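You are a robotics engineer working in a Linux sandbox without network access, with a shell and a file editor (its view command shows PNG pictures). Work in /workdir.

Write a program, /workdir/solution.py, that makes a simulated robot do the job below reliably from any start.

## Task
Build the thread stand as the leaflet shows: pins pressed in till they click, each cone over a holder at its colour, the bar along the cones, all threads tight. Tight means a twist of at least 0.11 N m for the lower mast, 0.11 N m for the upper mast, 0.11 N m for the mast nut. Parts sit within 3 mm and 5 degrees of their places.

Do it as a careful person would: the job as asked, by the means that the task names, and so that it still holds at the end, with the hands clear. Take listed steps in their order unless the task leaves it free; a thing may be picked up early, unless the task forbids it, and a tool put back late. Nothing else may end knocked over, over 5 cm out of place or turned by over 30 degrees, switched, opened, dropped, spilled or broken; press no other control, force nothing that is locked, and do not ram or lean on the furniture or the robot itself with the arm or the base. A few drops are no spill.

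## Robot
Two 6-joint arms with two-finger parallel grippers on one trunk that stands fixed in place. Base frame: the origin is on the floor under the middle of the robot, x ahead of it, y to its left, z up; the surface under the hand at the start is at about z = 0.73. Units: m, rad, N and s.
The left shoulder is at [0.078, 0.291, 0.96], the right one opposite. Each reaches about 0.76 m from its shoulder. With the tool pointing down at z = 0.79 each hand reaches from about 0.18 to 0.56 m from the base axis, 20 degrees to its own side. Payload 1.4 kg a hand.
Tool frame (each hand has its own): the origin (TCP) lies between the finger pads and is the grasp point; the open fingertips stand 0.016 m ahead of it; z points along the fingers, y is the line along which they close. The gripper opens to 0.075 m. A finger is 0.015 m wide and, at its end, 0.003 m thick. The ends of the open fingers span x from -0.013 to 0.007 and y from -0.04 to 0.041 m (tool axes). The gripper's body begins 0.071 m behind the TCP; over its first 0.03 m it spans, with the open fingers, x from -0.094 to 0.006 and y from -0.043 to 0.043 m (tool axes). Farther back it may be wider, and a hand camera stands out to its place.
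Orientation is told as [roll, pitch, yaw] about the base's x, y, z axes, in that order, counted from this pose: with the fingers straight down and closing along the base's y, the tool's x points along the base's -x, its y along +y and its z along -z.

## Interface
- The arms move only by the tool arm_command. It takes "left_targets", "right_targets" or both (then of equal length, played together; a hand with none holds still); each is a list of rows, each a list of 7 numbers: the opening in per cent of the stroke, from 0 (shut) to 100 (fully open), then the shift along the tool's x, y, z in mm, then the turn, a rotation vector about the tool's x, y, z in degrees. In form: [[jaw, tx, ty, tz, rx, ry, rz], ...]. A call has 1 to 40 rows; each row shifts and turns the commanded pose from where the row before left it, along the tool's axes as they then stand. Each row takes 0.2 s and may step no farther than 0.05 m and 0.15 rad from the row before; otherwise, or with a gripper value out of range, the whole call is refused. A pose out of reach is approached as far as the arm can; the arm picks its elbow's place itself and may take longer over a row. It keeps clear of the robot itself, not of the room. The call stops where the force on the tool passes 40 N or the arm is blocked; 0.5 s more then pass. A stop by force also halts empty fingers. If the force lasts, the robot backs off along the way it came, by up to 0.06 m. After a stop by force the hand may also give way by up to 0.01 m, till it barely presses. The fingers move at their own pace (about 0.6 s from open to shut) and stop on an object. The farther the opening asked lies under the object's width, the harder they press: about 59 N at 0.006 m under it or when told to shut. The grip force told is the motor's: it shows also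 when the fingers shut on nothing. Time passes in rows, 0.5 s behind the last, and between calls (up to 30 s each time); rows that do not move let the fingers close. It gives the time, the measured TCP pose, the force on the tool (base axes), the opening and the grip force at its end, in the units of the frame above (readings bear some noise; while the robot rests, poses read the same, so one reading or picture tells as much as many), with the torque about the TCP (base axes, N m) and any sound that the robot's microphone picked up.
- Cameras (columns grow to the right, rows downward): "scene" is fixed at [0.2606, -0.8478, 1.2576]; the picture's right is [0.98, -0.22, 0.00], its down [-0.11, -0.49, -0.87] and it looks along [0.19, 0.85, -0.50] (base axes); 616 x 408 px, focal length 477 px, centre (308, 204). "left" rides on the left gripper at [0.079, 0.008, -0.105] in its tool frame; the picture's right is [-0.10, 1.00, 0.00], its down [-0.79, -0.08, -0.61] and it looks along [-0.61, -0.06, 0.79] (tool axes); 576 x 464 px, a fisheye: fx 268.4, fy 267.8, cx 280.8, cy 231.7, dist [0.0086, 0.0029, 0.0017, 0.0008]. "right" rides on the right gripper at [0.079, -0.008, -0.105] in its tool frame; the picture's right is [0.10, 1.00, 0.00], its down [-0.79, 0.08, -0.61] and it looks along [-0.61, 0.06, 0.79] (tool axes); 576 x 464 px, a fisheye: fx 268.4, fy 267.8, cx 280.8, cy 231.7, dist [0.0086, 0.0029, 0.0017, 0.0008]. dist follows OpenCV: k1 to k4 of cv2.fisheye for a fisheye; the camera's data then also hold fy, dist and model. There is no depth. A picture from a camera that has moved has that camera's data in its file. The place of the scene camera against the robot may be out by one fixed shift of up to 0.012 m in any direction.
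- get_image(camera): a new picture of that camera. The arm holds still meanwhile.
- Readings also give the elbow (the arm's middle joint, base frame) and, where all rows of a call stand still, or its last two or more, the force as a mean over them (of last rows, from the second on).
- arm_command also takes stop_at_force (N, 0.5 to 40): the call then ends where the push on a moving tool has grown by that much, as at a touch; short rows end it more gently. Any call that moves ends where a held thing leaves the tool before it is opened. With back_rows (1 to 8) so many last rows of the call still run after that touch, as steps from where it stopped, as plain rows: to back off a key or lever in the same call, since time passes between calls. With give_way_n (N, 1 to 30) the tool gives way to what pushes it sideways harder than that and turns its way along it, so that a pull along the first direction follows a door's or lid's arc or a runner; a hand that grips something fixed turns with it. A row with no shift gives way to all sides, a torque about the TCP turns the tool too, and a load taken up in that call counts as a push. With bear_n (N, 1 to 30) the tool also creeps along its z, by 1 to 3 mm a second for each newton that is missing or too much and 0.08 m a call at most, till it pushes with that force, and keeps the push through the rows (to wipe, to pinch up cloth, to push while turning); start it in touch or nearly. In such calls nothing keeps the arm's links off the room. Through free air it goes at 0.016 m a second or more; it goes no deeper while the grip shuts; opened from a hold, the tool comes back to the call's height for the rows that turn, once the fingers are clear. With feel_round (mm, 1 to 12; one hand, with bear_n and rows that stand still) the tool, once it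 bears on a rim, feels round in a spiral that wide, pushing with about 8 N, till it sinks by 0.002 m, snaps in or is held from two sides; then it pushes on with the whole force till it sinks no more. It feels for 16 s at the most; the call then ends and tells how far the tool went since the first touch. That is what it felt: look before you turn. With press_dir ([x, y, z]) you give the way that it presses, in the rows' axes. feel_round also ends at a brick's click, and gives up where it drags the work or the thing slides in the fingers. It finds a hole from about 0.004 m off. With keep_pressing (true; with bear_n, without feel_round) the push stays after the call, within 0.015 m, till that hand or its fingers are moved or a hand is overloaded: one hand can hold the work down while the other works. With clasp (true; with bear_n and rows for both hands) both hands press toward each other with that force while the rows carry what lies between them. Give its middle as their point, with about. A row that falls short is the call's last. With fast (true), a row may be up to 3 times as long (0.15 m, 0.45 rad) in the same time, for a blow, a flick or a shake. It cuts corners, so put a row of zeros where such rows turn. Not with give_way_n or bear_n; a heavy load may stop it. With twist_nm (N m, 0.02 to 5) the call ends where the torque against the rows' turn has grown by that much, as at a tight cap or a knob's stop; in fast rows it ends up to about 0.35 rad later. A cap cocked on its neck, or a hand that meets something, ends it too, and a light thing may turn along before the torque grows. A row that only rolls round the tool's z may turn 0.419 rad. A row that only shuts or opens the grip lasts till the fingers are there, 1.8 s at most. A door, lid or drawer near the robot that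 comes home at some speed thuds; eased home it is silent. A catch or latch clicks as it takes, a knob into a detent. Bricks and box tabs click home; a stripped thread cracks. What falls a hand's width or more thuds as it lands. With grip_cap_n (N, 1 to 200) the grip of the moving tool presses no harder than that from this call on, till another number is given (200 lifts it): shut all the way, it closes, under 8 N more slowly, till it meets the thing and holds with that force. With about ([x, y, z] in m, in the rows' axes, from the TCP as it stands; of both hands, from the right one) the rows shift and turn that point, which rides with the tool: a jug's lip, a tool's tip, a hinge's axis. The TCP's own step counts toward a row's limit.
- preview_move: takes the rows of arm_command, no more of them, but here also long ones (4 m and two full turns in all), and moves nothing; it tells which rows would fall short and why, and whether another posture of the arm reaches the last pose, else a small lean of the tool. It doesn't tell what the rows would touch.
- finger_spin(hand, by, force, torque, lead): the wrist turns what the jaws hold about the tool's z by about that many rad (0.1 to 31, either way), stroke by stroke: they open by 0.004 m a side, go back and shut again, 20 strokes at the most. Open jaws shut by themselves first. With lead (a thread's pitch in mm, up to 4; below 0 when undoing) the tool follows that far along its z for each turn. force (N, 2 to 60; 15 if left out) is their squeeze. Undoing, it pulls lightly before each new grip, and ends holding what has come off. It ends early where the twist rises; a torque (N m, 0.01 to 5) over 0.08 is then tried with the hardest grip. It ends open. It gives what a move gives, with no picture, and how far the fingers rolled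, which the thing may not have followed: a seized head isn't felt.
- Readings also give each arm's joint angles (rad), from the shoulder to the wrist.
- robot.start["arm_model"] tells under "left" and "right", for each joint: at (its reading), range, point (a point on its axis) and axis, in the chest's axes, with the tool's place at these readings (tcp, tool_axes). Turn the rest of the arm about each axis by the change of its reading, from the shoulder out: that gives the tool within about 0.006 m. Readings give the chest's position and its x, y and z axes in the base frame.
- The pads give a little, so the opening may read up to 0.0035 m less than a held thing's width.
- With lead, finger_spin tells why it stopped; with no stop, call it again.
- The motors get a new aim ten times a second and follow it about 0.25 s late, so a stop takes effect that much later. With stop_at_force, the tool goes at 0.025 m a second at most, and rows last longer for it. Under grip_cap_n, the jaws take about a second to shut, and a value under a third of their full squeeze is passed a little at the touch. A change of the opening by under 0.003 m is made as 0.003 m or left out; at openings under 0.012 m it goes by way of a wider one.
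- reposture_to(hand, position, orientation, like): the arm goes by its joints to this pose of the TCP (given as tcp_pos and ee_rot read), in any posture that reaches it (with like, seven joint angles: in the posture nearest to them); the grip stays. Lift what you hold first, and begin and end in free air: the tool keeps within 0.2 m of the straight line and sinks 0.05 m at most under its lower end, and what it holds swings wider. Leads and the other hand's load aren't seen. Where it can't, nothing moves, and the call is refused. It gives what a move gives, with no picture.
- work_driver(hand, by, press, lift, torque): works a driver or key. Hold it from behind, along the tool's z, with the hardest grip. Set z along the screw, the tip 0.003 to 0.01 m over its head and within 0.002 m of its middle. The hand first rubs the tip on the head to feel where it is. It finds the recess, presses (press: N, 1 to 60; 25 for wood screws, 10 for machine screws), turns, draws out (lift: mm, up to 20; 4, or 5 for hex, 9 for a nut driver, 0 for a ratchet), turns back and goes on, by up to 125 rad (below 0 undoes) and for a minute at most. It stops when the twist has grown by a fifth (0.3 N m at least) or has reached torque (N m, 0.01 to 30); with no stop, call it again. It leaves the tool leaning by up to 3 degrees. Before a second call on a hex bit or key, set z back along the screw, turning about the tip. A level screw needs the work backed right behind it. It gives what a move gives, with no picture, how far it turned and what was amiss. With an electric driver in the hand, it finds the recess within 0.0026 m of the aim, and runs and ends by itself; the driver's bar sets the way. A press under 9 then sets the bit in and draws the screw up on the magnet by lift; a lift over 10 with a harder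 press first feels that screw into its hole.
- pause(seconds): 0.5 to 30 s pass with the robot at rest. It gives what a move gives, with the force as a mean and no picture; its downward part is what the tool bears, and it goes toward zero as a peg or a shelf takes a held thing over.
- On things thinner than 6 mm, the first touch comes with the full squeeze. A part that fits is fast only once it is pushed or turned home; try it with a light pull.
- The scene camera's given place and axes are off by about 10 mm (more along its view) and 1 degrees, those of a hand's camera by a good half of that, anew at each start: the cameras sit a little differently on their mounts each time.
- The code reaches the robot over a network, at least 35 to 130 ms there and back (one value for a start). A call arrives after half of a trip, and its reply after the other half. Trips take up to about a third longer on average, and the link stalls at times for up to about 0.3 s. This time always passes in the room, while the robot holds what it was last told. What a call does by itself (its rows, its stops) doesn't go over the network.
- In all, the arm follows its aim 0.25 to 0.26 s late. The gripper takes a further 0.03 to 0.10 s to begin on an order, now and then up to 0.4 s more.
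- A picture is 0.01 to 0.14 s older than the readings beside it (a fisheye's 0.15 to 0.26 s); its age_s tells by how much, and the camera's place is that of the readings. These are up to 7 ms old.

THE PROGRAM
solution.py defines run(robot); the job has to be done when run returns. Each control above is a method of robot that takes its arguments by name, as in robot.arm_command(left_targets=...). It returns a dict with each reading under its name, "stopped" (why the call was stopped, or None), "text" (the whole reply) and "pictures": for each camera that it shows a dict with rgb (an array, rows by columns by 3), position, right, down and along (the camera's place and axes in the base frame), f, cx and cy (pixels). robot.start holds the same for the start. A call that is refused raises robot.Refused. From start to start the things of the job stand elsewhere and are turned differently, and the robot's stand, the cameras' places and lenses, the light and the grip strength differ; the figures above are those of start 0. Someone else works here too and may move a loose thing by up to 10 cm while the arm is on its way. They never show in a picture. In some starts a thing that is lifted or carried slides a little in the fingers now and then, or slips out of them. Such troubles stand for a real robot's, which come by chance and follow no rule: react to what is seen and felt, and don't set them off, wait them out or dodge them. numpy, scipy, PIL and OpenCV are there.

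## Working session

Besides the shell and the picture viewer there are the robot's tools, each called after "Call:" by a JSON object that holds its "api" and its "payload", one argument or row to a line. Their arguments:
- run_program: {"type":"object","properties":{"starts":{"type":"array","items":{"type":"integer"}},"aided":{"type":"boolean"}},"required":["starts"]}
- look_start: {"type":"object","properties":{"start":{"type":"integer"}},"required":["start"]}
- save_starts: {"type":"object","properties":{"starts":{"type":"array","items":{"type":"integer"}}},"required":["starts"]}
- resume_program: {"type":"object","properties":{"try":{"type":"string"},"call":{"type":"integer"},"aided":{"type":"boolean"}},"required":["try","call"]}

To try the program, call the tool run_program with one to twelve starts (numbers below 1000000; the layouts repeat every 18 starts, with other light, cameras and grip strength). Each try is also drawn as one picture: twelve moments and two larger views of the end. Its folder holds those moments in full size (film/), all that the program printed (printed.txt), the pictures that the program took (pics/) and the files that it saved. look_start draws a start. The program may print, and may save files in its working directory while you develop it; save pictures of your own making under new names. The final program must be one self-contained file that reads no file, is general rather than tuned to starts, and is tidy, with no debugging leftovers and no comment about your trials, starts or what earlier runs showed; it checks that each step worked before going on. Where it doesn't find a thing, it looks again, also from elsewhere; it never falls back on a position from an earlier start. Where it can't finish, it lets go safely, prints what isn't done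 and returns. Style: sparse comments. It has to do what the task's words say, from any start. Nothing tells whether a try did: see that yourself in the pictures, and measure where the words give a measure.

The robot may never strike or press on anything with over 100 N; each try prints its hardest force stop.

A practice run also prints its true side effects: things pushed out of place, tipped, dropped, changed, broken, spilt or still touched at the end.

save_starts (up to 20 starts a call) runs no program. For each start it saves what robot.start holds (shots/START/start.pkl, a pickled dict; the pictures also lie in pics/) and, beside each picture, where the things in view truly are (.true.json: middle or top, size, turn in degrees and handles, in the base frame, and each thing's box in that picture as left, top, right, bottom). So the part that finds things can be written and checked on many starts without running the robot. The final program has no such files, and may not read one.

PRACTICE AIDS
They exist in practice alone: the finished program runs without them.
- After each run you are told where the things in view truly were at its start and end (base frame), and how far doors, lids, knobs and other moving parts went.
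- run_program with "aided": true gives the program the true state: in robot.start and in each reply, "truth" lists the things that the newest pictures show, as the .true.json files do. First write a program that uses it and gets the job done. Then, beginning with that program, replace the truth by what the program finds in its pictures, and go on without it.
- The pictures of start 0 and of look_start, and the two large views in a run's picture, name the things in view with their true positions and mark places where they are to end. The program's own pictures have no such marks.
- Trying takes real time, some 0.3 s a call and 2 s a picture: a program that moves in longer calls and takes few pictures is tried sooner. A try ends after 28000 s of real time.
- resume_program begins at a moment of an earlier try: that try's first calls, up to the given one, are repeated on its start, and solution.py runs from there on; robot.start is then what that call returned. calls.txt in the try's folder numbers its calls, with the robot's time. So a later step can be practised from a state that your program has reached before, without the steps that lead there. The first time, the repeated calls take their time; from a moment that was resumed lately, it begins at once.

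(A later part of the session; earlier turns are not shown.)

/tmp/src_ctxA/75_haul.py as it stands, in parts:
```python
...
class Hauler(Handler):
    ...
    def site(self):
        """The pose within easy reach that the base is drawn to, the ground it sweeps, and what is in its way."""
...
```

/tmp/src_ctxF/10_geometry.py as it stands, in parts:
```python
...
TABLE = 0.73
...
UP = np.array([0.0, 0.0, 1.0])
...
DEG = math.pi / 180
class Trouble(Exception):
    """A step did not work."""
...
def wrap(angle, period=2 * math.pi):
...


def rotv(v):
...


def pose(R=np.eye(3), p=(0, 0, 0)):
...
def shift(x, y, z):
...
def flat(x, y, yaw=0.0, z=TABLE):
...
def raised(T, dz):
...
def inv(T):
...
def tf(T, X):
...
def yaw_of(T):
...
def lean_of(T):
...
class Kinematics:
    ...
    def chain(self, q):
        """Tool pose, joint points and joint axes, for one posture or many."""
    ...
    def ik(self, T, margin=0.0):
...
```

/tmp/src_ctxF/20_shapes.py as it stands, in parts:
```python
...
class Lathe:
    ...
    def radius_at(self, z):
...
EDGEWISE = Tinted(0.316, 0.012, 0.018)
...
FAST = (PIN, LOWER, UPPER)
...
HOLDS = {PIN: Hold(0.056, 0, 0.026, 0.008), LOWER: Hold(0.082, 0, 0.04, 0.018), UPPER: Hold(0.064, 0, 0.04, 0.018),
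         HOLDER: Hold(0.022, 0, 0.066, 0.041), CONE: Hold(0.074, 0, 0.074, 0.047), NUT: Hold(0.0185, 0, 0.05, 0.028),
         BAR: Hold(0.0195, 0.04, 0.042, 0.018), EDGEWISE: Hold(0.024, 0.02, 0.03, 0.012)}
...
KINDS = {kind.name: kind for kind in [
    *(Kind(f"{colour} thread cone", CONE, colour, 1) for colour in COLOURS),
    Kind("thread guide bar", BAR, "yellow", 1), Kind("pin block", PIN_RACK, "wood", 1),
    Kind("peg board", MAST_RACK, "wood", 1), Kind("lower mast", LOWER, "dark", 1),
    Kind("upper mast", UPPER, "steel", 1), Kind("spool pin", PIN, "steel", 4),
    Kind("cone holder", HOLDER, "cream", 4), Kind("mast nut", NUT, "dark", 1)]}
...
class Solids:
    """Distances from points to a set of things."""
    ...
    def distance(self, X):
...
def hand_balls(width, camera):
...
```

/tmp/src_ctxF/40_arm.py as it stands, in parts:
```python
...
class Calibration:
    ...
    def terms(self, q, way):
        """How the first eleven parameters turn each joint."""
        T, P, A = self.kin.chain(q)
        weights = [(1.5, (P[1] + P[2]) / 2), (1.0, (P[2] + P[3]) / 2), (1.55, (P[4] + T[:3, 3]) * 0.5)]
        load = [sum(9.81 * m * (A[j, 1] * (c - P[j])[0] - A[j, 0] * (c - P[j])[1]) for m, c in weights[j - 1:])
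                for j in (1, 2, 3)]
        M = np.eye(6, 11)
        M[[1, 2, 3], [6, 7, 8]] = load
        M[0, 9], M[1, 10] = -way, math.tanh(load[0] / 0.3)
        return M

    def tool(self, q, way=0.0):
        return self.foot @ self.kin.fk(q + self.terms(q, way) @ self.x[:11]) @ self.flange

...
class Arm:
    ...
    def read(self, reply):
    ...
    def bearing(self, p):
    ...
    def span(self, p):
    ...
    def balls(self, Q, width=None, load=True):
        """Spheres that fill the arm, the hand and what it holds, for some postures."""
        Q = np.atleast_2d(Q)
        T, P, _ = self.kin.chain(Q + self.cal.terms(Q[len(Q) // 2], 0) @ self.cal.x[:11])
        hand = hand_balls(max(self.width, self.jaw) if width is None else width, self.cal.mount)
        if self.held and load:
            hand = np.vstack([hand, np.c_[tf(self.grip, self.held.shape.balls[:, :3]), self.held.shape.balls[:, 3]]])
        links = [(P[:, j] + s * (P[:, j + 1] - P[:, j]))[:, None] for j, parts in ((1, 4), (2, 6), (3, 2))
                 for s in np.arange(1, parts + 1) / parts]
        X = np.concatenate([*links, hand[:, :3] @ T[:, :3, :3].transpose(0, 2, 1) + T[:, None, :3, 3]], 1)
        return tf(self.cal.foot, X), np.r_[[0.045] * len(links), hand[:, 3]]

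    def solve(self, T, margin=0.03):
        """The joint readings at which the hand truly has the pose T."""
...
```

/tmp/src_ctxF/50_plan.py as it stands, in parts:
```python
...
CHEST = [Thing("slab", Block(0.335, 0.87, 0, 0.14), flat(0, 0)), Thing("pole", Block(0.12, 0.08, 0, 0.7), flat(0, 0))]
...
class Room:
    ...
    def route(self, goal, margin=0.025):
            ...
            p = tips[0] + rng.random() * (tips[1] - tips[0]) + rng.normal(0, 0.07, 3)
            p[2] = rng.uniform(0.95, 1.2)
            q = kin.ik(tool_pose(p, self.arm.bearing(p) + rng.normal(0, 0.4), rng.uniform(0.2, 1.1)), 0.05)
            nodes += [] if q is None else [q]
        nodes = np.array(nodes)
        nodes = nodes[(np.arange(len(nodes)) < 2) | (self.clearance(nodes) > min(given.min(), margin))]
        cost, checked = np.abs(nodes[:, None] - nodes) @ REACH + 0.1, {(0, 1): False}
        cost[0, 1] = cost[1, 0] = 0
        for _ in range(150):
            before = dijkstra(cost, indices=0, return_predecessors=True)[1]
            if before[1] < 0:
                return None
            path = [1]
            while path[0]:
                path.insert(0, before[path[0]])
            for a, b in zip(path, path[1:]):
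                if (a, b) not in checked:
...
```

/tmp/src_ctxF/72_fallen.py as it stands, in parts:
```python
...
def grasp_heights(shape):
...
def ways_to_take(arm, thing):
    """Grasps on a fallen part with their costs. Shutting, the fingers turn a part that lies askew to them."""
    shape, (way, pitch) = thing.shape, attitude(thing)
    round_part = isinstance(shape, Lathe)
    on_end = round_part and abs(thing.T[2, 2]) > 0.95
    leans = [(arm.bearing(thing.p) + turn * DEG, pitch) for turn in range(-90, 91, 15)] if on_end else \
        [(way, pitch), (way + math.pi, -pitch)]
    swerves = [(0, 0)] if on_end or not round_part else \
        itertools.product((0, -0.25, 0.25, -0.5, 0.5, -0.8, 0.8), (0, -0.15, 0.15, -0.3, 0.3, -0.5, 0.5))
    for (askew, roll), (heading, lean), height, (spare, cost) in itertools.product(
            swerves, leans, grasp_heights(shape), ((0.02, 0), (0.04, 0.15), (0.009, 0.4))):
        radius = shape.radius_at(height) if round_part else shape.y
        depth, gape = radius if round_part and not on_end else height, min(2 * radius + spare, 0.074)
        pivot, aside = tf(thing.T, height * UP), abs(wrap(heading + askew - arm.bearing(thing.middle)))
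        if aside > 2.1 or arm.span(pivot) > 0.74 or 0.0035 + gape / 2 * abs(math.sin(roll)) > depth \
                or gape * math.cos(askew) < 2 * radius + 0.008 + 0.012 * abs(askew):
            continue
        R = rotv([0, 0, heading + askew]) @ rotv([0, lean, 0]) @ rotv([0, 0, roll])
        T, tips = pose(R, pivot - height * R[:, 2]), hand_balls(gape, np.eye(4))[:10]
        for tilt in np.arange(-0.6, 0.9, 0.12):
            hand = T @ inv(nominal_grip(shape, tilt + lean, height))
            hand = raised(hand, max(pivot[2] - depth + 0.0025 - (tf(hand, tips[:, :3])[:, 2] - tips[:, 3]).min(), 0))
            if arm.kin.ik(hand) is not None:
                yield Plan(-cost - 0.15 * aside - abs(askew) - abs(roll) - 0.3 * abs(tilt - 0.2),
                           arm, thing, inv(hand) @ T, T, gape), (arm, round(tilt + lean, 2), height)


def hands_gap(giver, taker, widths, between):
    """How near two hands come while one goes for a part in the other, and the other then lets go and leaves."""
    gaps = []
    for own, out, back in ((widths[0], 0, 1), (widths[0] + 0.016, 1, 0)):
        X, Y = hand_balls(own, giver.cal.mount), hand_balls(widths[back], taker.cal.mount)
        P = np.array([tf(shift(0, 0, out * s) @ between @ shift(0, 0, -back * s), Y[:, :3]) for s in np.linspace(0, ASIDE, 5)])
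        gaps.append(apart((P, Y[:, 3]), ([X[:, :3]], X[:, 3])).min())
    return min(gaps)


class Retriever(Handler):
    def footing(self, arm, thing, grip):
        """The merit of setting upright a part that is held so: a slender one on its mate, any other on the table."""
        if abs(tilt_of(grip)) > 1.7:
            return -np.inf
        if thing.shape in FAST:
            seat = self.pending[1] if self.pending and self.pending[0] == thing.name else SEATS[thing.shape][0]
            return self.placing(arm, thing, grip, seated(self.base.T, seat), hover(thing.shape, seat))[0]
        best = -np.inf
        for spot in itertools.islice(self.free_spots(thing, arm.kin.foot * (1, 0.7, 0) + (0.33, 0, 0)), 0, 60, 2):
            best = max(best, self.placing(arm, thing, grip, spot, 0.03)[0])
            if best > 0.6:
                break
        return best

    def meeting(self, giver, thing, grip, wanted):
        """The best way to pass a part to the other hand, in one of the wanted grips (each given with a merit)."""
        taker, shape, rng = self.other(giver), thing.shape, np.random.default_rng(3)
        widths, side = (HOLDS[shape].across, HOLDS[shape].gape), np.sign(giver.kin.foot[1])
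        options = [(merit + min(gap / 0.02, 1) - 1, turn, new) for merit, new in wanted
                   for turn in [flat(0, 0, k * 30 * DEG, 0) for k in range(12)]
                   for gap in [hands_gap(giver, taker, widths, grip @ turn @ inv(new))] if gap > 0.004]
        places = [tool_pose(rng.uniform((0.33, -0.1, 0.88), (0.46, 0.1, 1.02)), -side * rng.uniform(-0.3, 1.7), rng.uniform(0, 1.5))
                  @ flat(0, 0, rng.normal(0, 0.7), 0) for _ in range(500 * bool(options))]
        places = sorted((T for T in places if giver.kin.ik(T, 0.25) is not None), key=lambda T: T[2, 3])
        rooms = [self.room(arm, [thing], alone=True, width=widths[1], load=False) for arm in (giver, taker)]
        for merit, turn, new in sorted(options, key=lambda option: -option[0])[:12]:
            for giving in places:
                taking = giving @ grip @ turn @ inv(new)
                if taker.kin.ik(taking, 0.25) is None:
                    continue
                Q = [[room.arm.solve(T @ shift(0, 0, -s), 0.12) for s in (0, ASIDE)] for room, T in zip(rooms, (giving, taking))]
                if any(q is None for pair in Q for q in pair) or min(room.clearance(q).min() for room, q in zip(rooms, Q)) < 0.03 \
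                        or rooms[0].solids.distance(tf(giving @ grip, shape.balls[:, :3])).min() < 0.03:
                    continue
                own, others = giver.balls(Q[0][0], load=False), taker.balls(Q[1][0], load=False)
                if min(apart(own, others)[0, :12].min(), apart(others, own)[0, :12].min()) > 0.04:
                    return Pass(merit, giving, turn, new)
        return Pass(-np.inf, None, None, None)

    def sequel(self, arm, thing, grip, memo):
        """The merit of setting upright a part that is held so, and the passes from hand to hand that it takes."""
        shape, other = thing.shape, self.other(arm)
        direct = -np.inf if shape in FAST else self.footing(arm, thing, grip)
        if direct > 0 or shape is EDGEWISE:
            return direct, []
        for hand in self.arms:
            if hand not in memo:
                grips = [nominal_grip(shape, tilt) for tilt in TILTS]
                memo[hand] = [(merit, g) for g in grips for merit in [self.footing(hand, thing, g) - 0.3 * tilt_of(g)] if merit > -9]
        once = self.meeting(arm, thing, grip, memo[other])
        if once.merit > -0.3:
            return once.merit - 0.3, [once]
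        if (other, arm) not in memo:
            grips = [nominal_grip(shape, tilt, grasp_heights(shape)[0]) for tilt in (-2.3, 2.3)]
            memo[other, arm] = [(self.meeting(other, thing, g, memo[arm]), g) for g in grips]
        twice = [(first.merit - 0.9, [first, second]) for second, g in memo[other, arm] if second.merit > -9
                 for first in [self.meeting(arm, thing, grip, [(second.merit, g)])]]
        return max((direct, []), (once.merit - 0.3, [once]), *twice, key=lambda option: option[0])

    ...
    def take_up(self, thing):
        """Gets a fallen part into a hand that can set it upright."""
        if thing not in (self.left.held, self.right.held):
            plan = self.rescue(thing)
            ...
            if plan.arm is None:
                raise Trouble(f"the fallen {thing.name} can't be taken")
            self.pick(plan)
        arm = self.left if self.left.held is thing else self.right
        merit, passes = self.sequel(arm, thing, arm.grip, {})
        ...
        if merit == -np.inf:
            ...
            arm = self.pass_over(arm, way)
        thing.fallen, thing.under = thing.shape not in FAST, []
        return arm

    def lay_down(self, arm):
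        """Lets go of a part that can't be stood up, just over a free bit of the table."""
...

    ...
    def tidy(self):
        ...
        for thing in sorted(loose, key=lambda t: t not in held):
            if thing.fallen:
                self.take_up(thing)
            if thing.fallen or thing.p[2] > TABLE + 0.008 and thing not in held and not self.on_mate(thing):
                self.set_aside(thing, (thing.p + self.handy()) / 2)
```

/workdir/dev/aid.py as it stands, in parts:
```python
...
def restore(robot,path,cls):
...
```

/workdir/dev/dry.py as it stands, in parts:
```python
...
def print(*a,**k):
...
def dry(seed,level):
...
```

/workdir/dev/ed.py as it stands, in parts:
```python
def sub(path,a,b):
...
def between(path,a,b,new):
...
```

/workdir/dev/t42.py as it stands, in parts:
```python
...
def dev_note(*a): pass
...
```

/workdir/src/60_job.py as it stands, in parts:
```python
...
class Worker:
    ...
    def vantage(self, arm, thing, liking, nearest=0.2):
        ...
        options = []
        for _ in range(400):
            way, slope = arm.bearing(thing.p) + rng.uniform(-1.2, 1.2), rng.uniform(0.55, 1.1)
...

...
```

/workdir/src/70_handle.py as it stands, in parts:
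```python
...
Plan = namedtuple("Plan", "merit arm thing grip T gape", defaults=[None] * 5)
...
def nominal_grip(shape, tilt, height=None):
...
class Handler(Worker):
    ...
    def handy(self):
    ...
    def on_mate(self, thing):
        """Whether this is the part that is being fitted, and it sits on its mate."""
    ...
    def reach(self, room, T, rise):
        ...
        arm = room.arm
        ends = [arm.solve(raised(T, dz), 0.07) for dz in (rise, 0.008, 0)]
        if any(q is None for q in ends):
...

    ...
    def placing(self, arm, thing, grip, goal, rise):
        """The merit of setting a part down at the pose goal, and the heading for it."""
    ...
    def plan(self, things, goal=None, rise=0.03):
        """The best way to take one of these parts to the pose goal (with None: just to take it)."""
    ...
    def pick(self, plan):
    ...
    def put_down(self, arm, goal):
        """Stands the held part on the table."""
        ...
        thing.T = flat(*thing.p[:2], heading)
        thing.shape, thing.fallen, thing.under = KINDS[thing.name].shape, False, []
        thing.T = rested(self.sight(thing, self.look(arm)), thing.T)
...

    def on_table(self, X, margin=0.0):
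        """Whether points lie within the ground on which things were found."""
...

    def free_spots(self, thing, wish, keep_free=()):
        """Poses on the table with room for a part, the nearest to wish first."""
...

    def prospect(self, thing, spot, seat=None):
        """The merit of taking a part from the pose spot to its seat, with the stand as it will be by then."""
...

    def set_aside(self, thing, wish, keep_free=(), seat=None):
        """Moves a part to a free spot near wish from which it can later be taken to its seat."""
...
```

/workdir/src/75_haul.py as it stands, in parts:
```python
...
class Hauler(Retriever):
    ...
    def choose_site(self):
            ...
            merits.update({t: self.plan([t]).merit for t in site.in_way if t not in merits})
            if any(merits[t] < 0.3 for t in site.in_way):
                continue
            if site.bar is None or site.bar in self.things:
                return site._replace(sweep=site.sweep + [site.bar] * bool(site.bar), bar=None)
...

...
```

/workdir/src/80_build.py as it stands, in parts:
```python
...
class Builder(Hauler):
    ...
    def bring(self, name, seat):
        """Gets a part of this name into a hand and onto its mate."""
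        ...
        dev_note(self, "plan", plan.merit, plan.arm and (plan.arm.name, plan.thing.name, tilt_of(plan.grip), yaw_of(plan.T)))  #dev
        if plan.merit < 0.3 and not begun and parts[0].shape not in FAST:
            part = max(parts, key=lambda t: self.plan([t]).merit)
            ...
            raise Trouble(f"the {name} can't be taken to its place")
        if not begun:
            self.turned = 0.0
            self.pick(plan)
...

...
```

```bash
cd /workdir && python3 - <<'E'
import sys; sys.path.insert(0,'dev')
from ed import *
between('src/40_arm.py','''        T, P, A = self.kin.chain(q)
        weights =''','''    def tool(self, q''','''        T, P, A = self.kin.chain(q)
        ends = np.concatenate([P[..., [2, 3], :], T[..., None, :3, 3]], -2)
        weights = 9.81 * np.array([[1.5], [1.0], [1.55]]) * np.array([1, 1, 1])
        return weights
''') if 0 else None
between('src/40_arm.py','''        T, P, A = self.kin.chain(q)
        weights =''','''    def tool(self, q''','''        T, P, A = self.kin.chain(q)
        P, A = np.moveaxis(P, -2, 0), np.moveaxis(A, -2, 0)
        weights = [(1.5, (P[1] + P[2]) / 2), (1.0, (P[2] + P[3]) / 2), (1.55, (P[4] + T[..., :3, 3]) / 2)]
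        M = np.tile(np.eye(6, 11), (*np.shape(q)[:-1], 1, 1))
        for j in (1, 2, 3):
            lever = sum(9.81 * mass * (centre - P[j]) for mass, centre in weights[j - 1:])
            M[..., j, j + 5] = A[j, ..., 1] * lever[..., 0] - A[j, ..., 0] * lever[..., 1]
        M[..., 0, 9], M[..., 1, 10] = -way, np.tanh(M[..., 1, 6] / 0.3)
        return M

''')
sub('src/40_arm.py','Q + self.cal.terms(Q[len(Q) // 2], 0) @ self.cal.x[:11]','Q + self.cal.terms(Q, 0) @ self.cal.x[:11]')
sub('src/70_handle.py','ends = [arm.solve(raised(T, dz), 0.07) for dz in (rise, 0.008, 0)]','ends = [arm.solve(raised(T, dz), 0.04 if arm.held else 0.07) for dz in (rise, 0.008, 0)]')
E
cat > /tmp/t.py <<'E'
exec(open('/workdir/dev/off.py').read())
class R: start={}; Refused=Exception
w=restore(R,'/workdir/runs/049_start166/s14.ck',Builder)
a=w.left; q=a.q
def old(self, q, way):
        T, P, A = self.kin.chain(q)
        weights = [(1.5, (P[1] + P[2]) / 2), (1.0, (P[2] + P[3]) / 2), (1.55, (P[4] + T[:3, 3]) * 0.5)]
        load = [sum(9.81 * m * (A[j, 1] * (c - P[j])[0] - A[j, 0] * (c - P[j])[1]) for m, c in weights[j - 1:]) for j in (1, 2, 3)]
        M = np.eye(6, 11)
        M[[1, 2, 3], [6, 7, 8]] = load
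        M[0, 9], M[1, 10] = -way, math.tanh(load[0] / 0.3)
        return M
Q=q+np.random.normal(0,.2,(5,6))
print(np.abs(a.cal.terms(q,.3)-old(a.cal,q,.3)).max(),np.abs(a.cal.terms(Q,.3)-np.array([old(a.cal,x,.3) for x in Q])).max())
import timeit
print(timeit.timeit(lambda:a.cal.terms(q,0),number=1000),timeit.timeit(lambda:old(a.cal,q,0),number=1000))
E
python3 /tmp/t.py; (V=1 python3 dev/dry.py 23 24 1 2>&1 | cut -c1-150 | head -32 > /tmp/a1.txt) & V=1 python3 dev/dry.py 51 52 1 2>&1 | cut -c1-170 | head -12 > /tmp/a2.txt; wait; cat /tmp/a1.txt /tmp/a2.txt
```

```text
8.881784197001252e-16 1.7763568394002505e-15
0.0840114199963864 0.05934911299846135
   site [array([ 0.69, -0.03]), array([ 0.5 , -0.03])] [np.float64(0.5436678073256002), np.float64(0.5111670441111111)] (array([0.43, 0.12, 0.73]), 1.
   aside blue thread cone 1.62 (array([ 0.45, -0.28,  0.73]), 0.0, 'right')
   aside black thread cone 1.62 (array([ 0.57, -0.3 ,  0.73]), 0.0, 'right')
   aside cone holder 1.43 (array([0.62, 0.25, 0.73]), 0.0, 'left')
   aside cone holder 1.43 (array([ 0.48, -0.35,  0.73]), 0.0, 'right')
   aside mast nut 1.38 (array([0.5 , 0.43, 0.73]), 0.0, 'left')
Trouble: moved.
   site [array([ 0.69, -0.03]), array([ 0.5 , -0.03])] [np.float64(0.5436678073256002), np.float64(0.5111670441111111)] (array([0.43, 0.12, 0.73]), 1.
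   plan 1.62 ('left', 'spool pin', 0.7199999999999999, 0.10783092164026509)
   plan 1.71 ('left', 'spool pin', 0.5, 0.017822979465598788)
   plan 1.82 ('left', 'spool pin', 0.35, -0.07223231439638744)
   plan 1.82 ('left', 'spool pin', 0.35, -0.16088535866570666)
   plan 1.64 ('left', 'lower mast', 0.7199999999999999, 0.06185127132393587)
   plan 1.59 ('left', 'upper mast', 0.8, -0.025669647170171186)
   plan 1.59 ('right', 'cone holder', 0.35, -0.6434133923281211)
   plan -inf None
   aside cone holder -inf False
Trouble: there is no free spot for the cone holder.
   plan -inf None
   aside cone holder -inf False
Trouble: there is no free spot for the cone holder.
   plan -inf None
   aside cone holder -inf False
Trouble: there is no free spot for the cone holder.
   plan -inf None
   aside cone holder -inf False
Trouble: there is no free spot for the cone holder.
   plan -inf None
   aside cone holder -inf False
Trouble: there is no free spot for the cone holder.
   plan -inf None
   aside cone holder -inf False
   site [array([0.44, 0.02])] [np.float64(0.4782130041207167), np.float64(0.5016262167866017)] (array([0.35, 0.12, 0.73]), 1.3962634015954636) ['blue thread cone', 'cone 
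   aside blue thread cone -inf False
Trouble: there is no free spot for the blue thread cone.
   site [array([0.45, 0.05])] [np.float64(0.46965450181973417), np.float64(0.5286932334889682)] (array([0.35, 0.12, 0.73]), 1.5707963267948966) ['cone holder']
   aside cone holder -inf False
Trouble: there is no free spot for the cone holder.
   site [array([0.45, 0.05])] [np.float64(0.46965450181973417), np.float64(0.5286932334889682)] (array([0.35, 0.12, 0.73]), 1.5707963267948966) ['cone holder']
   aside cone holder -inf False
Trouble: there is no free spot for the cone holder.
   site [array([0.45, 0.05])] [np.float64(0.46965450181973417), np.float64(0.5286932334889682)] (array([0.35, 0.12, 0.73]), 1.5707963267948966) ['cone holder']
   aside cone holder -inf False
Trouble: there is no free spot for the cone holder.
```

```bash
cd /workdir && python3 - <<'E'
import sys; sys.path.insert(0,'dev')
from ed import *
between('src/70_handle.py','''    def free_spots(''','''    def prospect(''','''    def free_spots(self, thing, wish, keep_free=(), tight=False):
        """Poses on the table with room for a part, the nearest to wish first."""
        solids = Solids([t for t in self.things if t is not thing] + list(keep_free) + CHEST)
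        pitch, margin, beyond = (0.015, 0.015, 0.012) if tight else (0.025, 0.025, 0)
        grid = np.mgrid[0.2:0.7:pitch, -0.55:0.55:pitch].reshape(2, -1).T
        grid = np.c_[grid, np.full(len(grid), TABLE)]
        grid = grid[self.on_table(grid, -beyond) & (solids.distance(grid + 0.008 * UP) > margin + 0.005)]
        balls, given = thing.shape.balls[thing.shape.balls[:, 2] < 0.02], []
        for p in grid[np.argsort(norm((grid - wish)[:, :2], axis=1))]:
            for yaw in np.arange(12) * 15 * DEG if isinstance(thing.shape, Tinted) else [0]:
                T = flat(*p[:2], yaw)
                X, ends = tf(T, balls[:, :3]), tf(T, np.outer((-1, 1), (thing.shape.radius, 0, 0)))
                if all(norm(ends - other, axis=1).max() >= 1.6 * pitch for other in given) \\
                        and (solids.distance(X) - balls[:, 3]).min() > margin and self.on_table(X[::5], -0.02 - beyond).all():
                    given.append(ends)
                    yield T

''')
between('src/70_handle.py','''    def set_aside(''',None,'''    def parking(self, thing, wish, keep_free=(), seat=None):
        """A free spot near wish from which a part can later be taken to its seat, and the plan for getting it there."""
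        holder, best = [arm for arm in self.arms if arm.held is thing], (-np.inf, None, None)
        for tight in (False, True):
            for judged, spot in enumerate(self.free_spots(thing, wish, keep_free, tight), 1):
                if holder:
                    there = Plan(self.placing(holder[0], thing, holder[0].grip, spot, 0.03)[0], holder[0], thing)
                else:
                    there = self.plan([thing], spot)
                if there.merit + 0.6 > best[0]:
                    merit = min(self.prospect(thing, spot, seat), there.merit + 0.6) - 0.3 * tight
                    best = max(best, (merit, spot, there), key=lambda option: option[0])
                if best[0] > 1.3 - 0.03 * judged or judged > 80:
                    break
            if best[0] > 0.3:
                break
        dev_note(self, "aside", thing.name, best[0], best[1] is not None and (best[1][:3, 3], yaw_of(best[1]), best[2].arm.name))  #dev
        return best[1:]

    def set_aside(self, thing, wish, keep_free=(), seat=None):
        held = thing in (self.left.held, self.right.held)
        if not held and self.plan([thing]).arm is None:
            raise Trouble(f"the {thing.name} is out of reach")
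        spot, there = self.parking(thing, wish, keep_free, seat)
        if spot is None:
            raise NoRoom(f"there is no free spot for the {thing.name}")
        if not held:
            self.pick(there)
        self.put_down(there.arm, spot)
''')
E
sed -n 1,31p src/10_geometry.py; sed -n 150,275p src/20_shapes.py
```

```text
"""Builds the thread stand: pins, masts, holders, cones, guide bar and nut."""
import contextlib
import itertools
import math
from collections import namedtuple
from functools import lru_cache

import cv2
import numpy as np
from numpy.linalg import norm
from scipy.linalg import block_diag
from scipy.sparse.csgraph import dijkstra
from scipy.spatial.transform import Rotation as Rot

TABLE = 0.73
DOWN = np.diag([-1.0, 1.0, -1.0])
UP = np.array([0.0, 0.0, 1.0])
LEVEL = np.array([1.0, 1.0, 0.0])
DEG = math.pi / 180


class Trouble(Exception):
    """A step did not work."""


class Slip(Trouble):
    def __init__(self, part):
        super().__init__(f"the {part.name} slipped out of the fingers")
        self.part = part


            found += [line(a, b, 0.004, step) for a, b in zip(label, np.roll(label, -1, 0))]
        return np.vstack(found)


PIN = Lathe([(3.2, 0), (3.9, 0.8), (3.9, 79.2), (3.2, 80)], rims=[(3.6, 0.4), (3.6, 79.6)])
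LOWER = Lathe([(8.6, 0), (8.6, 110), (4, 110.1), (4, 122)], rims=[(8.6, 0), (8.4, 110), (3.7, 122)])
UPPER = Lathe([(8.6, 0), (8.6, 90), (4, 90.1), (4, 116)], rims=[(8.6, 0), (8.4, 90), (3.7, 116)])
HOLDER = Lathe([(22, 0), (21.5, 8), (15.5, 37)], LIGHT, bores=(4.6, 4.6), rims=[(22, 0), (15.5, 37)])
CONE = Lathe([(26, 0), (26, 8), (28.8, 9), (20.5, 93), (12.7, 99), (12, 110)], bores=(0, 9.5),
             rims=[(26, 0), (28.8, 9), (20.5, 93), (12.7, 99), (12, 110)])
NUT = Lathe([(13.7, 0), (13.7, 22)], DARK, bores=(4, 0), rims=[(13.7, 0), (13.5, 22)])
BAR = Tinted(0.316, 0.018, 0.012, [(0, 0.0045)] + [(x, 0.0028) for x in STATIONS])
EDGEWISE = Tinted(0.316, 0.012, 0.018)
PIN_RACK = Tinted(0.18, 0.044, 0.028)
MAST_RACK = Tinted(0.11, 0.05, 0.014)

FAST = (PIN, LOWER, UPPER)
THREADED = {LOWER: 0.004, UPPER: 0.004, NUT: 0.008}
PITCH, TWIST = 0.00125, 0.28

# How a part is held: the grasp's height and its way back from the middle, the opening to come with, the width held.
Hold = namedtuple("Hold", "height back gape across")
HOLDS = {PIN: Hold(0.056, 0, 0.026, 0.008), LOWER: Hold(0.082, 0, 0.04, 0.018), UPPER: Hold(0.064, 0, 0.04, 0.018),
         HOLDER: Hold(0.022, 0, 0.066, 0.041), CONE: Hold(0.074, 0, 0.074, 0.047), NUT: Hold(0.0185, 0, 0.05, 0.028),
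         BAR: Hold(0.0195, 0.04, 0.042, 0.018), EDGEWISE: Hold(0.024, 0.02, 0.03, 0.012)}

# Where parts go, in the leaflet's order: the foot's place in the base's frame, the height at which the part
# meets its mate, and the play there.
Seat = namedtuple("Seat", "x z entry play")
SEATS = {PIN: [Seat(x, PLATE - 0.012, PLATE, 0.0016) for x in STATIONS],
         LOWER: [Seat(0, BOSS, BOSS + 0.012, 0.0022)],
         UPPER: [Seat(0, MAST_JOINT, MAST_JOINT + 0.012, 0.0022)],
         HOLDER: [Seat(x, PLATE, PLATE + 0.068, 0.0018) for x in STATIONS],
         CONE: [Seat(x, PLATE, PLATE + 0.068, 0.006) for x in STATIONS],
         BAR: [Seat(0, MAST_TOP, MAST_TOP + 0.026, 0.0014)],
         NUT: [Seat(0, MAST_TOP + 0.012, MAST_TOP + 0.026, 0.0022)]}

# What is on the table: name, shape, paint, number.
Kind = namedtuple("Kind", "name shape paint count")
KINDS = {kind.name: kind for kind in [
    *(Kind(f"{colour} thread cone", CONE, colour, 1) for colour in COLOURS),
    Kind("thread guide bar", BAR, "yellow", 1), Kind("pin block", PIN_RACK, "wood", 1),
    Kind("peg board", MAST_RACK, "wood", 1), Kind("lower mast", LOWER, "dark", 1),
    Kind("upper mast", UPPER, "steel", 1), Kind("spool pin", PIN, "steel", 4),
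    Kind("cone holder", HOLDER, "cream", 4), Kind("mast nut", NUT, "dark", 1)]}
MAST_SLOTS = ("peg board", (-0.03, 0.03), 0.016)
SLOTS = {PIN: ("pin block", (-0.066, -0.022, 0.022, 0.066), 0.006), LOWER: MAST_SLOTS, UPPER: MAST_SLOTS}


class Thing:
    """Something at the pose T; seat is its pose in the base's frame once it is part of the stand."""

    def __init__(self, name, shape, T, seat=None):
        self.name, self.shape, self.T, self.seat, self.slot = name, shape, T, seat, None
        self.fallen, self.under = lean_of(T) > 0.05 or shape is EDGEWISE, []

    @property
    def p(self):
        return self.T[:3, 3]

    @property
    def middle(self):
        return tf(self.T, self.shape.middle)

    def reversed(self, way):
        """The part end for end in its place, shifted by way along itself."""
        other = Thing(self.name, self.shape, self.T @ pose(DOWN, (self.shape.height + way) * UP))
        other.under = self.under
        return other

    def doubt(self, slack, height, lean, turn):
        """The covariance of its pose if it may have shifted on the table; how a fallen part lies is less sure."""
        if not self.fallen:
            return level_spread(self.T, slack, height, lean, turn)
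        A = adjoint(shift(*self.shape.middle))
        return A @ level_spread(self.T, slack, 2 * height, 10 * lean, min(slack / self.shape.size, 0.2)) @ A.T


def attitude(thing):
    """The heading towards which a part is tipped, and by how much."""
    if isinstance(thing.shape, Lathe):
        return math.atan2(thing.T[1, 2], thing.T[0, 2]), lean_of(thing.T)
    return yaw_of(thing.T), -math.asin(thing.T[2, 0])


class Solids:
    """Distances from points to a set of things."""

    def __init__(self, things):
        rows = [(inv(t.T), s) for t in things for s in t.shape.solids]
        self.frames = np.array([T[:3] for T, _ in rows])
        self.size = np.array([s for _, s in rows], float)

    def distance(self, X):
        P = (X @ self.frames[:, :, :3].reshape(-1, 3).T).reshape(X.shape[:-1] + (-1, 3)) + self.frames[:, :, 3]
        cx, cy, hx, hy, r, z0, z1 = self.size.T
        dx, dy = np.abs(P[..., 0] - cx) - hx, np.abs(P[..., 1] - cy) - hy
        side = np.hypot(np.maximum(dx, 0), np.maximum(dy, 0)) + np.minimum(np.maximum(dx, dy), 0) - r
        cap = np.maximum(z0 - P[..., 2], P[..., 2] - z1)
        return (np.hypot(np.maximum(side, 0), np.maximum(cap, 0)) + np.minimum(np.maximum(side, cap), 0)).min(-1)


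# The finger in slices from its tip back: z, front x, back x, thickness.
FINGER = np.array([(16, 7, 2, 2.5), (8, 7, -7, 4.5), (0, 7, -13, 6), (-10, 7, -20, 8), (-25, 7, -33, 14),
                   (-40, 7, -52, 21), (-52, 7, -94, 25), (-71, 7, -94, 25)]) / 1000


def finger_slices(width):
    cuts = [[corners(back, front, side * width / 2, side * (width / 2 + thick), z)
             for z, front, back, thick in FINGER] for side in (1, -1)]
    body = [np.vstack([corners(-0.094, 0.008, y, y + 0.03, z) for z in (-0.062, -0.13)])
            for y in (-0.06, -0.03, 0, 0.03)]
    return [np.vstack(pair) for side in cuts for pair in zip(side, side[1:])] + body


def hand_balls(width, camera):
    fingers = [(3, 13.5, 2.5), (3, 7, 3), (-4, 6, 3), (3, -2, 4), (-9, -3, 4), (1, -14, 5), (-16, -14, 5),
               (-1, -28, 8), (-26, -28, 8), (-5, -45, 12), (-27, -45, 12), (-50, -49, 12),
               (-6, -63, 13), (-32, -63, 13), (-57, -63, 13), (-82, -63, 13)]
    balls = [(x, side * (width * 500 + r), z, r) for x, z, r in fingers for side in (1, -1)]
    balls += [(x, y, -87, 17) for x in (-9, -44, -79) for y in (-30, 0, 30)]
    balls += [(-44, 0, -125, 42), (-44, 0, -165, 45), (20, 0, -122, 12), (50, 0, -118, 12)]
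    return np.vstack([np.array(balls) / 1000, np.r_[tf(camera, (0, 0, -0.01)), 0.022]])
```

```bash
cd /workdir && python3 - <<'E'
import sys; sys.path.insert(0,'dev')
from ed import *
between('src/70_handle.py','''
    def set_aside(''',None,'')
sub('src/72_fallen.py','''    def lay_down(self, arm):''','''    def set_aside(self, thing, wish, keep_free=(), seat=None):
        """Stands a part on a free spot near wish."""
        if thing not in (self.left.held, self.right.held) and self.plan([thing]).arm is None:
            thing.fallen = True
            self.take_up(thing)
        spot, there = self.parking(thing, wish, keep_free, seat)
        if spot is None:
            raise Trouble(f"there is no free spot for the {thing.name}")
        if there.arm.held is not thing:
            self.pick(there)
        self.put_down(there.arm, spot)

    def lay_down(self, arm):''')
sub('src/20_shapes.py','''        self.fallen, self.under = lean_of(T) > 0.05 or shape is EDGEWISE, []
''','''        self.fallen, self.under = lean_of(T) > 0.05 or shape is EDGEWISE, []
        self.relayed = shape in FAST  # if need be it goes to its seat from hand to hand, not by way of the table
''')
sub('src/72_fallen.py','''        """The merit of setting upright a part that is held so: a slender one on its mate, any other on the table."""''','''        """The merit of setting upright a part that is held so, on its mate or on the table."""''')
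sub('src/72_fallen.py','''        if thing.shape in FAST:
            seat =''','''        if thing.relayed:
            seat =''')
sub('src/72_fallen.py','direct = -np.inf if shape in FAST else','direct = -np.inf if thing.relayed else')
sub('src/72_fallen.py','thing.fallen, thing.under = thing.shape not in FAST, []','thing.fallen, thing.under = not thing.relayed, []')
sub('src/72_fallen.py','for k in range(12)]','for k in range(0, 12, 1 if isinstance(shape, Lathe) else 6)]')
sub('src/72_fallen.py','''f"the fallen {thing.name} can't be taken"''','''f"the {thing.name} can't be taken from where it lies"''')
sub('src/70_handle.py','''thing.shape, thing.fallen, thing.under = KINDS[thing.name].shape, False, []''','''thing.shape, thing.fallen, thing.relayed, thing.under = KINDS[thing.name].shape, False, False, []''')
between('src/72_fallen.py','''    for (askew, roll), (heading, lean), height,''','''def hands_gap(''','''    alongs = [0] if round_part else np.linspace(-0.09, 0.15, 9)
    for (askew, roll), (heading, lean), height, along, (spare, cost) in itertools.product(
            swerves, leans, grasp_heights(shape), alongs, ((0.02, 0), (0.04, 0.15), (0.009, 0.4))):
        radius = shape.radius_at(height) if round_part else shape.y
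        depth, gape = radius if round_part and not on_end else height, min(2 * radius + spare, 0.074)
        pivot, aside = tf(thing.T, height * UP), abs(wrap(heading + askew - arm.bearing(thing.middle)))
        if aside > 2.1 or arm.span(pivot) > 0.74 or 0.0035 + gape / 2 * abs(math.sin(roll)) > depth \\
                or gape * math.cos(askew) < 2 * radius + 0.008 + 0.012 * abs(askew):
            continue
        R = rotv([0, 0, heading + askew]) @ rotv([0, lean, 0]) @ rotv([0, 0, roll])
        T, tips = pose(R, pivot - height * R[:, 2]), hand_balls(gape, np.eye(4))[:10]
        floor = pivot[2] - depth + (along - HOLDS[shape].back) * R[2, 0]
        for tilt in np.arange(-0.6, 0.9, 0.12):
            hand = T @ shift(along, 0, 0) @ inv(nominal_grip(shape, tilt + lean, height))
            hand = raised(hand, max(floor + 0.0025 - (tf(hand, tips[:, :3])[:, 2] - tips[:, 3]).min(), 0))
            if arm.kin.ik(hand) is not None:
                yield Plan(-cost - 0.15 * aside - abs(askew) - abs(roll) - 0.3 * abs(tilt - 0.2) - 3 * abs(along - 0.03 * (along != 0)),
                           arm, thing, inv(hand) @ T, T, gape), (arm, round(tilt + lean, 2), height, along)


''')
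sub('src/72_fallen.py','''                yield Plan(-cost - 0.15 * aside - abs(askew) - abs(roll) - 0.3 * abs(tilt - 0.2) - 3 * abs(along - 0.03 * (along != 0)),
                           arm, thing, inv(hand) @ T, T, gape), (arm, round(tilt + lean, 2), height, along)''','''                merit = -cost - 0.15 * aside - abs(askew) - abs(roll) - 0.3 * abs(tilt - 0.2) - 3 * abs(along)
                yield Plan(merit, arm, thing, inv(hand) @ T, T, gape), (arm, round(tilt + lean, 2), height, along)''')
between('src/80_build.py','''        if plan.merit < 0.3 and not begun''','''        if not begun:
''','''        if plan.merit < 0.3 and not begun:
            part = max(parts, key=lambda t: self.plan([t]).merit)
            spot, there = (None, None) if part.relayed else self.parking(part, (part.p + self.handy()) / 2, seat=seat)
            if spot is not None:
                self.pick(there)
                self.put_down(there.arm, spot)
                plan = self.plan([part], goal, rise)
            if plan.arm is None:
                part.fallen = part.relayed = True
                return self.bring(name, seat)
        if plan.arm is None:
            raise Trouble(f"the {name} can't be taken to its place")
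''')
sub('src/75_haul.py','''            if any(merits[t] < 0.3 for t in site.in_way):
                continue
''','''            ground = site.sweep + [site.bar] * bool(site.bar)
            if any(merits[t] < 0.3 for t in site.in_way) or not self.room_for(site.in_way, ground):
                continue
''') if 0 else None
E
grep -n "def choose_site" -A18 src/75_haul.py
```

```text
107:    def choose_site(self):
108-        """The best site for which the parts in the way can be taken and the bar can be got to its spot."""
109-        merits = {}
110-        for site in self.sites(0.015 * (1 + self.attempt)):
111-            merits.update({t: self.plan([t]).merit for t in site.in_way if t not in merits})
112-            if any(merits[t] < 0.3 for t in site.in_way):
113-                continue
114-            if site.bar is None or site.bar in self.things:
115-                return site._replace(sweep=site.sweep + [site.bar] * bool(site.bar), bar=None)
116-            if site.bar not in merits and len(merits) < 60:
117-                with self.supposing([t for t in self.things if t not in site.in_way]):
118-                    merits[site.bar] = self.plan(self.loose(site.bar.name), site.bar.T).merit
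119-            if merits.get(site.bar, 0) > 0.4:
120-                return site._replace(sweep=site.sweep + [site.bar])
121-        return Site(0, [], [], None, [])
122-
123-    def draw_in(self):
124-        """Clears the way and draws the base to where both hands can work on it."""
125-        self.empty_hands()
```

```bash
cd /workdir && cat > dev/dry3.sh <<'E'
#!/bin/bash
# dry3.sh level seeds...: two at a time
L=$1; shift; cd /workdir
printf '%s\n' "$@" | xargs -P2 -I{} sh -c "timeout 500 python3 dev/dry.py {} \$(({}+1)) $L 2>&1 | sed \"s/'//g; s/rows [0-9]* aside//\" | cut -c1-230 > /tmp/dry_{}.txt"
for s in "$@"; do cat /tmp/dry_$s.txt; done
E
chmod +x dev/dry3.sh; time dev/dry3.sh 1 23 30 33 39 41 45 47 51
```

```text
23 ok 74s  [site 0.54 0.51 bar legs 2, cone, cone, holder, holder, nut, site 0.54 0.51 bar legs 2, holder, cone] (0.82, de bar) moved mast nut
30 FAIL s15 154s  [site 0.47 0.49 legs 0, nut] (1.03, d cone) moved mast nut 
      s15: the mast nut cant be taken from where it lies @take_up<bring<bring<mount 
      s15: the mast nut cant be taken from where it lies @take_up<tidy<persist
33 ok 26s  [site 0.48 0.50 bar legs 1, cone, holder] (0.85, holder) moved brown thread cone
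39 ok 26s  [site 0.48 0.48 bar legs 1, holder, nut] (1.37, de bar) moved pin block
41 ok 47s  [site 0.53 0.49 bar legs 1, cone, holder, holder, nut, holder, cone] (0.65, holder) 
45 ok 25s  [site 0.48 0.49 bar legs 1, cone] (1.44, de bar) moved mast nut
47 ok 27s  [site 0.53 0.43 bar legs 1, cone, holder, holder, nut] (1.25, r mast) moved peg board 
      s15: the right hand has no free way @go<visit<grasp<grasp
51 ok 28s  [site 0.48 0.50 bar legs 1, cone, holder] (0.71, holder) moved cone holder
real	3m30.332s
user	6m45.200s
sys	0m6.008s
```

```bash
cd /workdir && cat dev/fall.py | cut -c1-250; cat dev/fall2.sh; cat dev/e22.py | cut -c1-220; python3 dev/t47.py 47 1 | cut -c1-180 | head -5
```

```text
"""single drops in dry runs: python3 dev/fall.py first last stages [reps]"""
__name__='x'; exec(open('/workdir/dev/dry.py').read())
import copy
Lathe.__deepcopy__=Tinted.__deepcopy__=lambda s,m:s
def ready(seed):
    w=setup(seed,0); w.robot=None
    for a in w.arms: a.robot=None
    w.get_bearings(); w.draw_in(); w.take_stock(); w.look_ahead(); return w
def skip(w,step):
    name,seat=step; t=w.loose(name)[0]; t.seat=seated(np.eye(4),seat); w.move_base(w.base.T)
def trial(w0,k,rep,seed):
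    w=copy.deepcopy(w0); steps=w.steps(); w.rng=np.random.default_rng(seed*1000+k*20+rep); w.flags,w.asides,w.drops,w.offers,w.stage=[],[],{1},0,'s%d'%k
    for s in steps[:k]: skip(w,s)
    t0=time.process_time()
    try: w.persist(w.mount,*steps[k]); ok=True
    except Trouble: ok=False
    fl=[f for f in w.flags if 'slipped' not in f]
    if not ok or fl or VERB:
        print(seed,k,rep,'ok' if ok else 'FAIL','%.0fs'%(time.process_time()-t0),w.asides,*['\n      '+f for f in fl[:2]],flush=True)
        if w.pics: cv2.imwrite(f'/workdir/v/fall{seed}_{k}_{rep}.png',np.hstack([w.pics[-1],draw(w.things,f'{seed} {k} {rep}',w.ground)]))
    return ok,w.asides.count('lay'),time.process_time()-t0
stats={}
for seed in range(int(sys.argv[1]),int(sys.argv[2])):
    w0=ready(seed)
    for k in map(int,sys.argv[3].split(',')):
        for rep in ([int(x) for x in sys.argv[4].split(',')] if len(sys.argv)>4 else [0]): stats.setdefault(k,[]).append(trial(w0,k,rep,seed))
for k,v in stats.items(): v=np.array(v); print('stage',k,'ok %d/%d lays %.1f time %.0f'%(v[:,0].sum(),len(v),v[:,1].mean(),v[:,2].mean()))
#!/bin/bash
m=$(( ($1+$2)/2 )); cd /workdir
timeout ${T:-560} python3 dev/fall.py $1 $m $3 $4 > /tmp/d1.txt 2>&1 &
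timeout ${T:-560} python3 dev/fall.py $m $2 $3 $4 > /tmp/d2.txt 2>&1; wait; cat /tmp/d1.txt /tmp/d2.txt | sed "s/'//g"
class Dropper(Builder):
    def offer(w,arm,seat):
        k=w.steps().index(w.pending)
        if k in w.drops:
            w.drops.remove(k); thing=arm.held; goal=seated(w.base.T,seat); rise=hover(thing.shape,seat)
            h=w.placing(arm,thing,arm.grip,goal,rise)[1]
            if h is not None:
                q=arm.solve(hand_pose(arm.grip,goal[:3,3]+rise*UP,h)); w.rest(w.other(arm),q)
                path=arm.steps(w.room(arm).route(q),.025); poses=arm.rows_to(arm.lead(path)[0]); n=min(int(w.rng.integers(4,11)),len(poses)-4)
                arm.held=None; poses=poses[:n+3]; o=min(HOLDS[thing.shape].across+.012,.075)
                arm.play(poses,[0.]*n+[o]*(len(poses)-n)); w.robot.pause(seconds=1); arm.set_jaw(0)
                print('DROP',thing.name,'row',n,'of',len(path),'hand',arm.T[:3,3]); raise Slip(thing)
        return super().offer(arm,seat)
def start_no(): return int(os.getcwd().split('start')[-1])
def run(robot):
    w=Dropper(Proxy(robot)); s=start_no(); w.rng=np.random.default_rng(s)
    w.drops={0,4,7,11,14} if s%2 else {1,5,8,12,15}
    print('Not fitted',w.build())
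s15 right visit<grasp<grasp<pick<pick
 from clear 0.024 solid 0.024 ball 13 thread guide bar left 0.550 other 0.340 tcp [ 0.43 -0.12  1.01] q [ 0.31  0.47  1.13  1.39  0.97 -1.36]
 to clear 0.020 solid 0.020 ball 13 mast nut left 0.669 other 0.468 tcp [ 0.36 -0.25  0.79] q [ 0.17  0.25  2.37  0.15  1.57 -0.02]
Bounds(left=np.float64(0.4788627215529408), right=np.float64(-0.6188322013224788), far=np.float64(0.7736595344543646)) [0.33 0.35 1.03] [ 0.43 -0.08  0.76]
[ 0.43 -0.12  1.04] [23.52 26.01 28.65 31.53 34.61 37.85 41.21 44.66] clear 0.024 solid 0.024 ball 13 thread guide bar l
```

```bash
cd /workdir && python3 - <<'E'
import sys; sys.path.insert(0,'dev')
from ed import *
sub('src/50_plan.py','for _ in range(150):','for _ in range(400):')
sub('src/10_geometry.py','''class Slip(Trouble):''','''class Unreachable(Trouble):
    """No hand gets at a part as things stand."""


class Slip(Trouble):''')
sub('src/72_fallen.py','''raise Trouble(f"the {thing.name} can't be taken from''','''raise Unreachable(f"the {thing.name} can't be taken from''')
between('src/72_fallen.py','''            if thing.fallen:
                self.take_up(thing)
''',None,'''            with contextlib.suppress(Unreachable):
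                if thing.fallen:
                    self.take_up(thing)
                if thing.fallen or thing.p[2] > TABLE + 0.008 and thing not in held and not self.on_mate(thing):
                    self.set_aside(thing, (thing.p + self.handy()) / 2)
''')
E
(T=2400 nohup bash dev/fall2.sh 0 18 0,3,4,5,6,9,10,13,14,15 0 > /tmp/fall.txt 2>&1 &); sleep 575; cat /tmp/d1.txt /tmp/d2.txt | cut -c1-170
```

```text
0 13 0 ok 9s ['DROP d cone on', 'lay', 'cone'] 
      TOUCH -6 set_jaw<pass_over<take_up<tidy<persist
1 15 0 FAIL 66s ['DROP st nut on'] 
      s15: the mast nut can't be taken from where it lies @take_up<bring<mount<persist
3 10 0 ok 6s ['DROP d cone', 'lay', 'cone'] 
      TOUCH -5 set_jaw<pass_over<take_up<tidy<persist
3 15 0 FAIL 42s ['DROP st nut on inv'] 
      s15: the mast nut can't be taken from where it lies @take_up<bring<mount<persist
5 6 0 FAIL 38s ['DROP holder'] 
      s6: the cone holder can't be taken from where it lies @take_up<bring<mount<persist
9 15 0 FAIL 38s ['DROP st nut on'] 
      s15: the left hand has no free way @go<visit<grasp<grasp
10 6 0 ok 9s ['DROP holder on', 'lay', 'lay', 'holder'] 
      s6: the right hand has no free way @go<visit<pass_over<take_up
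10 15 0 FAIL 27s ['DROP st nut'] 
      s15: the mast nut can't be taken from where it lies @take_up<bring<mount<persist
11 6 0 ok 6s ['DROP holder on', 'holder'] 
      TOUCH -7 pick<pick<take_up
11 14 0 ok 9s ['DROP de bar on', 'bar', 'bar'] 
      s14: the right hand has no free way @go<visit<put_down<set_aside
11 15 0 ok 12s ['DROP st nut on inv', 'lay', 'lay', 'nut'] 
      s15: the left hand has no free way @go<visit<pass_over<take_up
12 9 0 FAIL 29s ['DROP holder on'] 
      s9: the cone holder can't be taken from where it lies @take_up<bring<mount<persist
12 10 0 ok 4s ['DROP d cone', 'lay', 'cone'] 
      TOUCH -6 set_jaw<pass_over<take_up<tidy<persist
13 13 0 ok 4s ['DROP d cone', 'lay', 'cone'] 
      TOUCH -6 set_jaw<pass_over<take_up<tidy<persist
14 5 0 FAIL 2s ['DROP r mast'] 
      s5: the upper mast can't be taken from where it lies @take_up<bring<mount<persist
```

```bash
cd /workdir && sleep 330; cat /tmp/d1.txt /tmp/d2.txt | cut -c1-150 | grep -v "TOUCH" | grep -A1 "FAIL\|^stage" | grep -v "^--"; pgrep -f fall.py | wc -l
```

```text
1 15 0 FAIL 66s ['DROP st nut on'] 
      s15: the mast nut can't be taken from where it lies @take_up<bring<mount<persist
3 15 0 FAIL 42s ['DROP st nut on inv'] 
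      s15: the mast nut can't be taken from where it lies @take_up<bring<mount<persist
5 6 0 FAIL 38s ['DROP holder'] 
      s6: the cone holder can't be taken from where it lies @take_up<bring<mount<persist
7 6 0 FAIL 87s ['DROP holder'] 
      s6: the cone holder can't be taken from where it lies @take_up<bring<mount<persist
9 15 0 FAIL 38s ['DROP st nut on'] 
      s15: the left hand has no free way @go<visit<grasp<grasp
10 15 0 FAIL 27s ['DROP st nut'] 
      s15: the mast nut can't be taken from where it lies @take_up<bring<mount<persist
12 9 0 FAIL 29s ['DROP holder on'] 
      s9: the cone holder can't be taken from where it lies @take_up<bring<mount<persist
14 5 0 FAIL 2s ['DROP r mast'] 
      s5: the upper mast can't be taken from where it lies @take_up<bring<mount<persist
14 15 0 FAIL 23s ['DROP st nut on inv'] 
      s15: the mast nut can't be taken from where it lies @take_up<bring<mount<persist
15 9 0 FAIL 20s ['holder', 'DROP holder on inv'] 
      s9: the cone holder can't be taken from where it lies @take_up<bring<mount<persist
stage 0 ok 9/9 lays 1.0 time 4
stage 3 ok 9/9 lays 1.0 time 3
stage 4 ok 9/9 lays 1.0 time 4
stage 5 ok 8/9 lays 1.0 time 6
stage 6 ok 9/9 lays 0.7 time 7
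stage 9 ok 7/9 lays 0.6 time 9
stage 10 ok 9/9 lays 0.9 time 7
stage 13 ok 9/9 lays 0.3 time 5
stage 14 ok 9/9 lays 0.0 time 26
stage 15 ok 6/9 lays 0.4 time 18
2
```

```bash
cd /workdir && python3 - <<'E'
import cv2,numpy as np,os
L=[(1,15),(3,15),(5,6),(7,6),(9,15),(10,15),(12,9),(14,5),(14,15),(15,9)]
ims=[cv2.imread(f'/workdir/v/fall{a}_{b}_0.png')[:280,520+60:-40] for a,b in L]
for im,l in zip(ims,L): cv2.putText(im,str(l),(5,270),0,.6,(0,0,255),2)
ims+= [ims[0]*0]*2
cv2.imwrite('/tmp/a.png',np.vstack([np.hstack(ims[i:i+4]) for i in (0,4,8)]))
E
```

```text
(no output)
```

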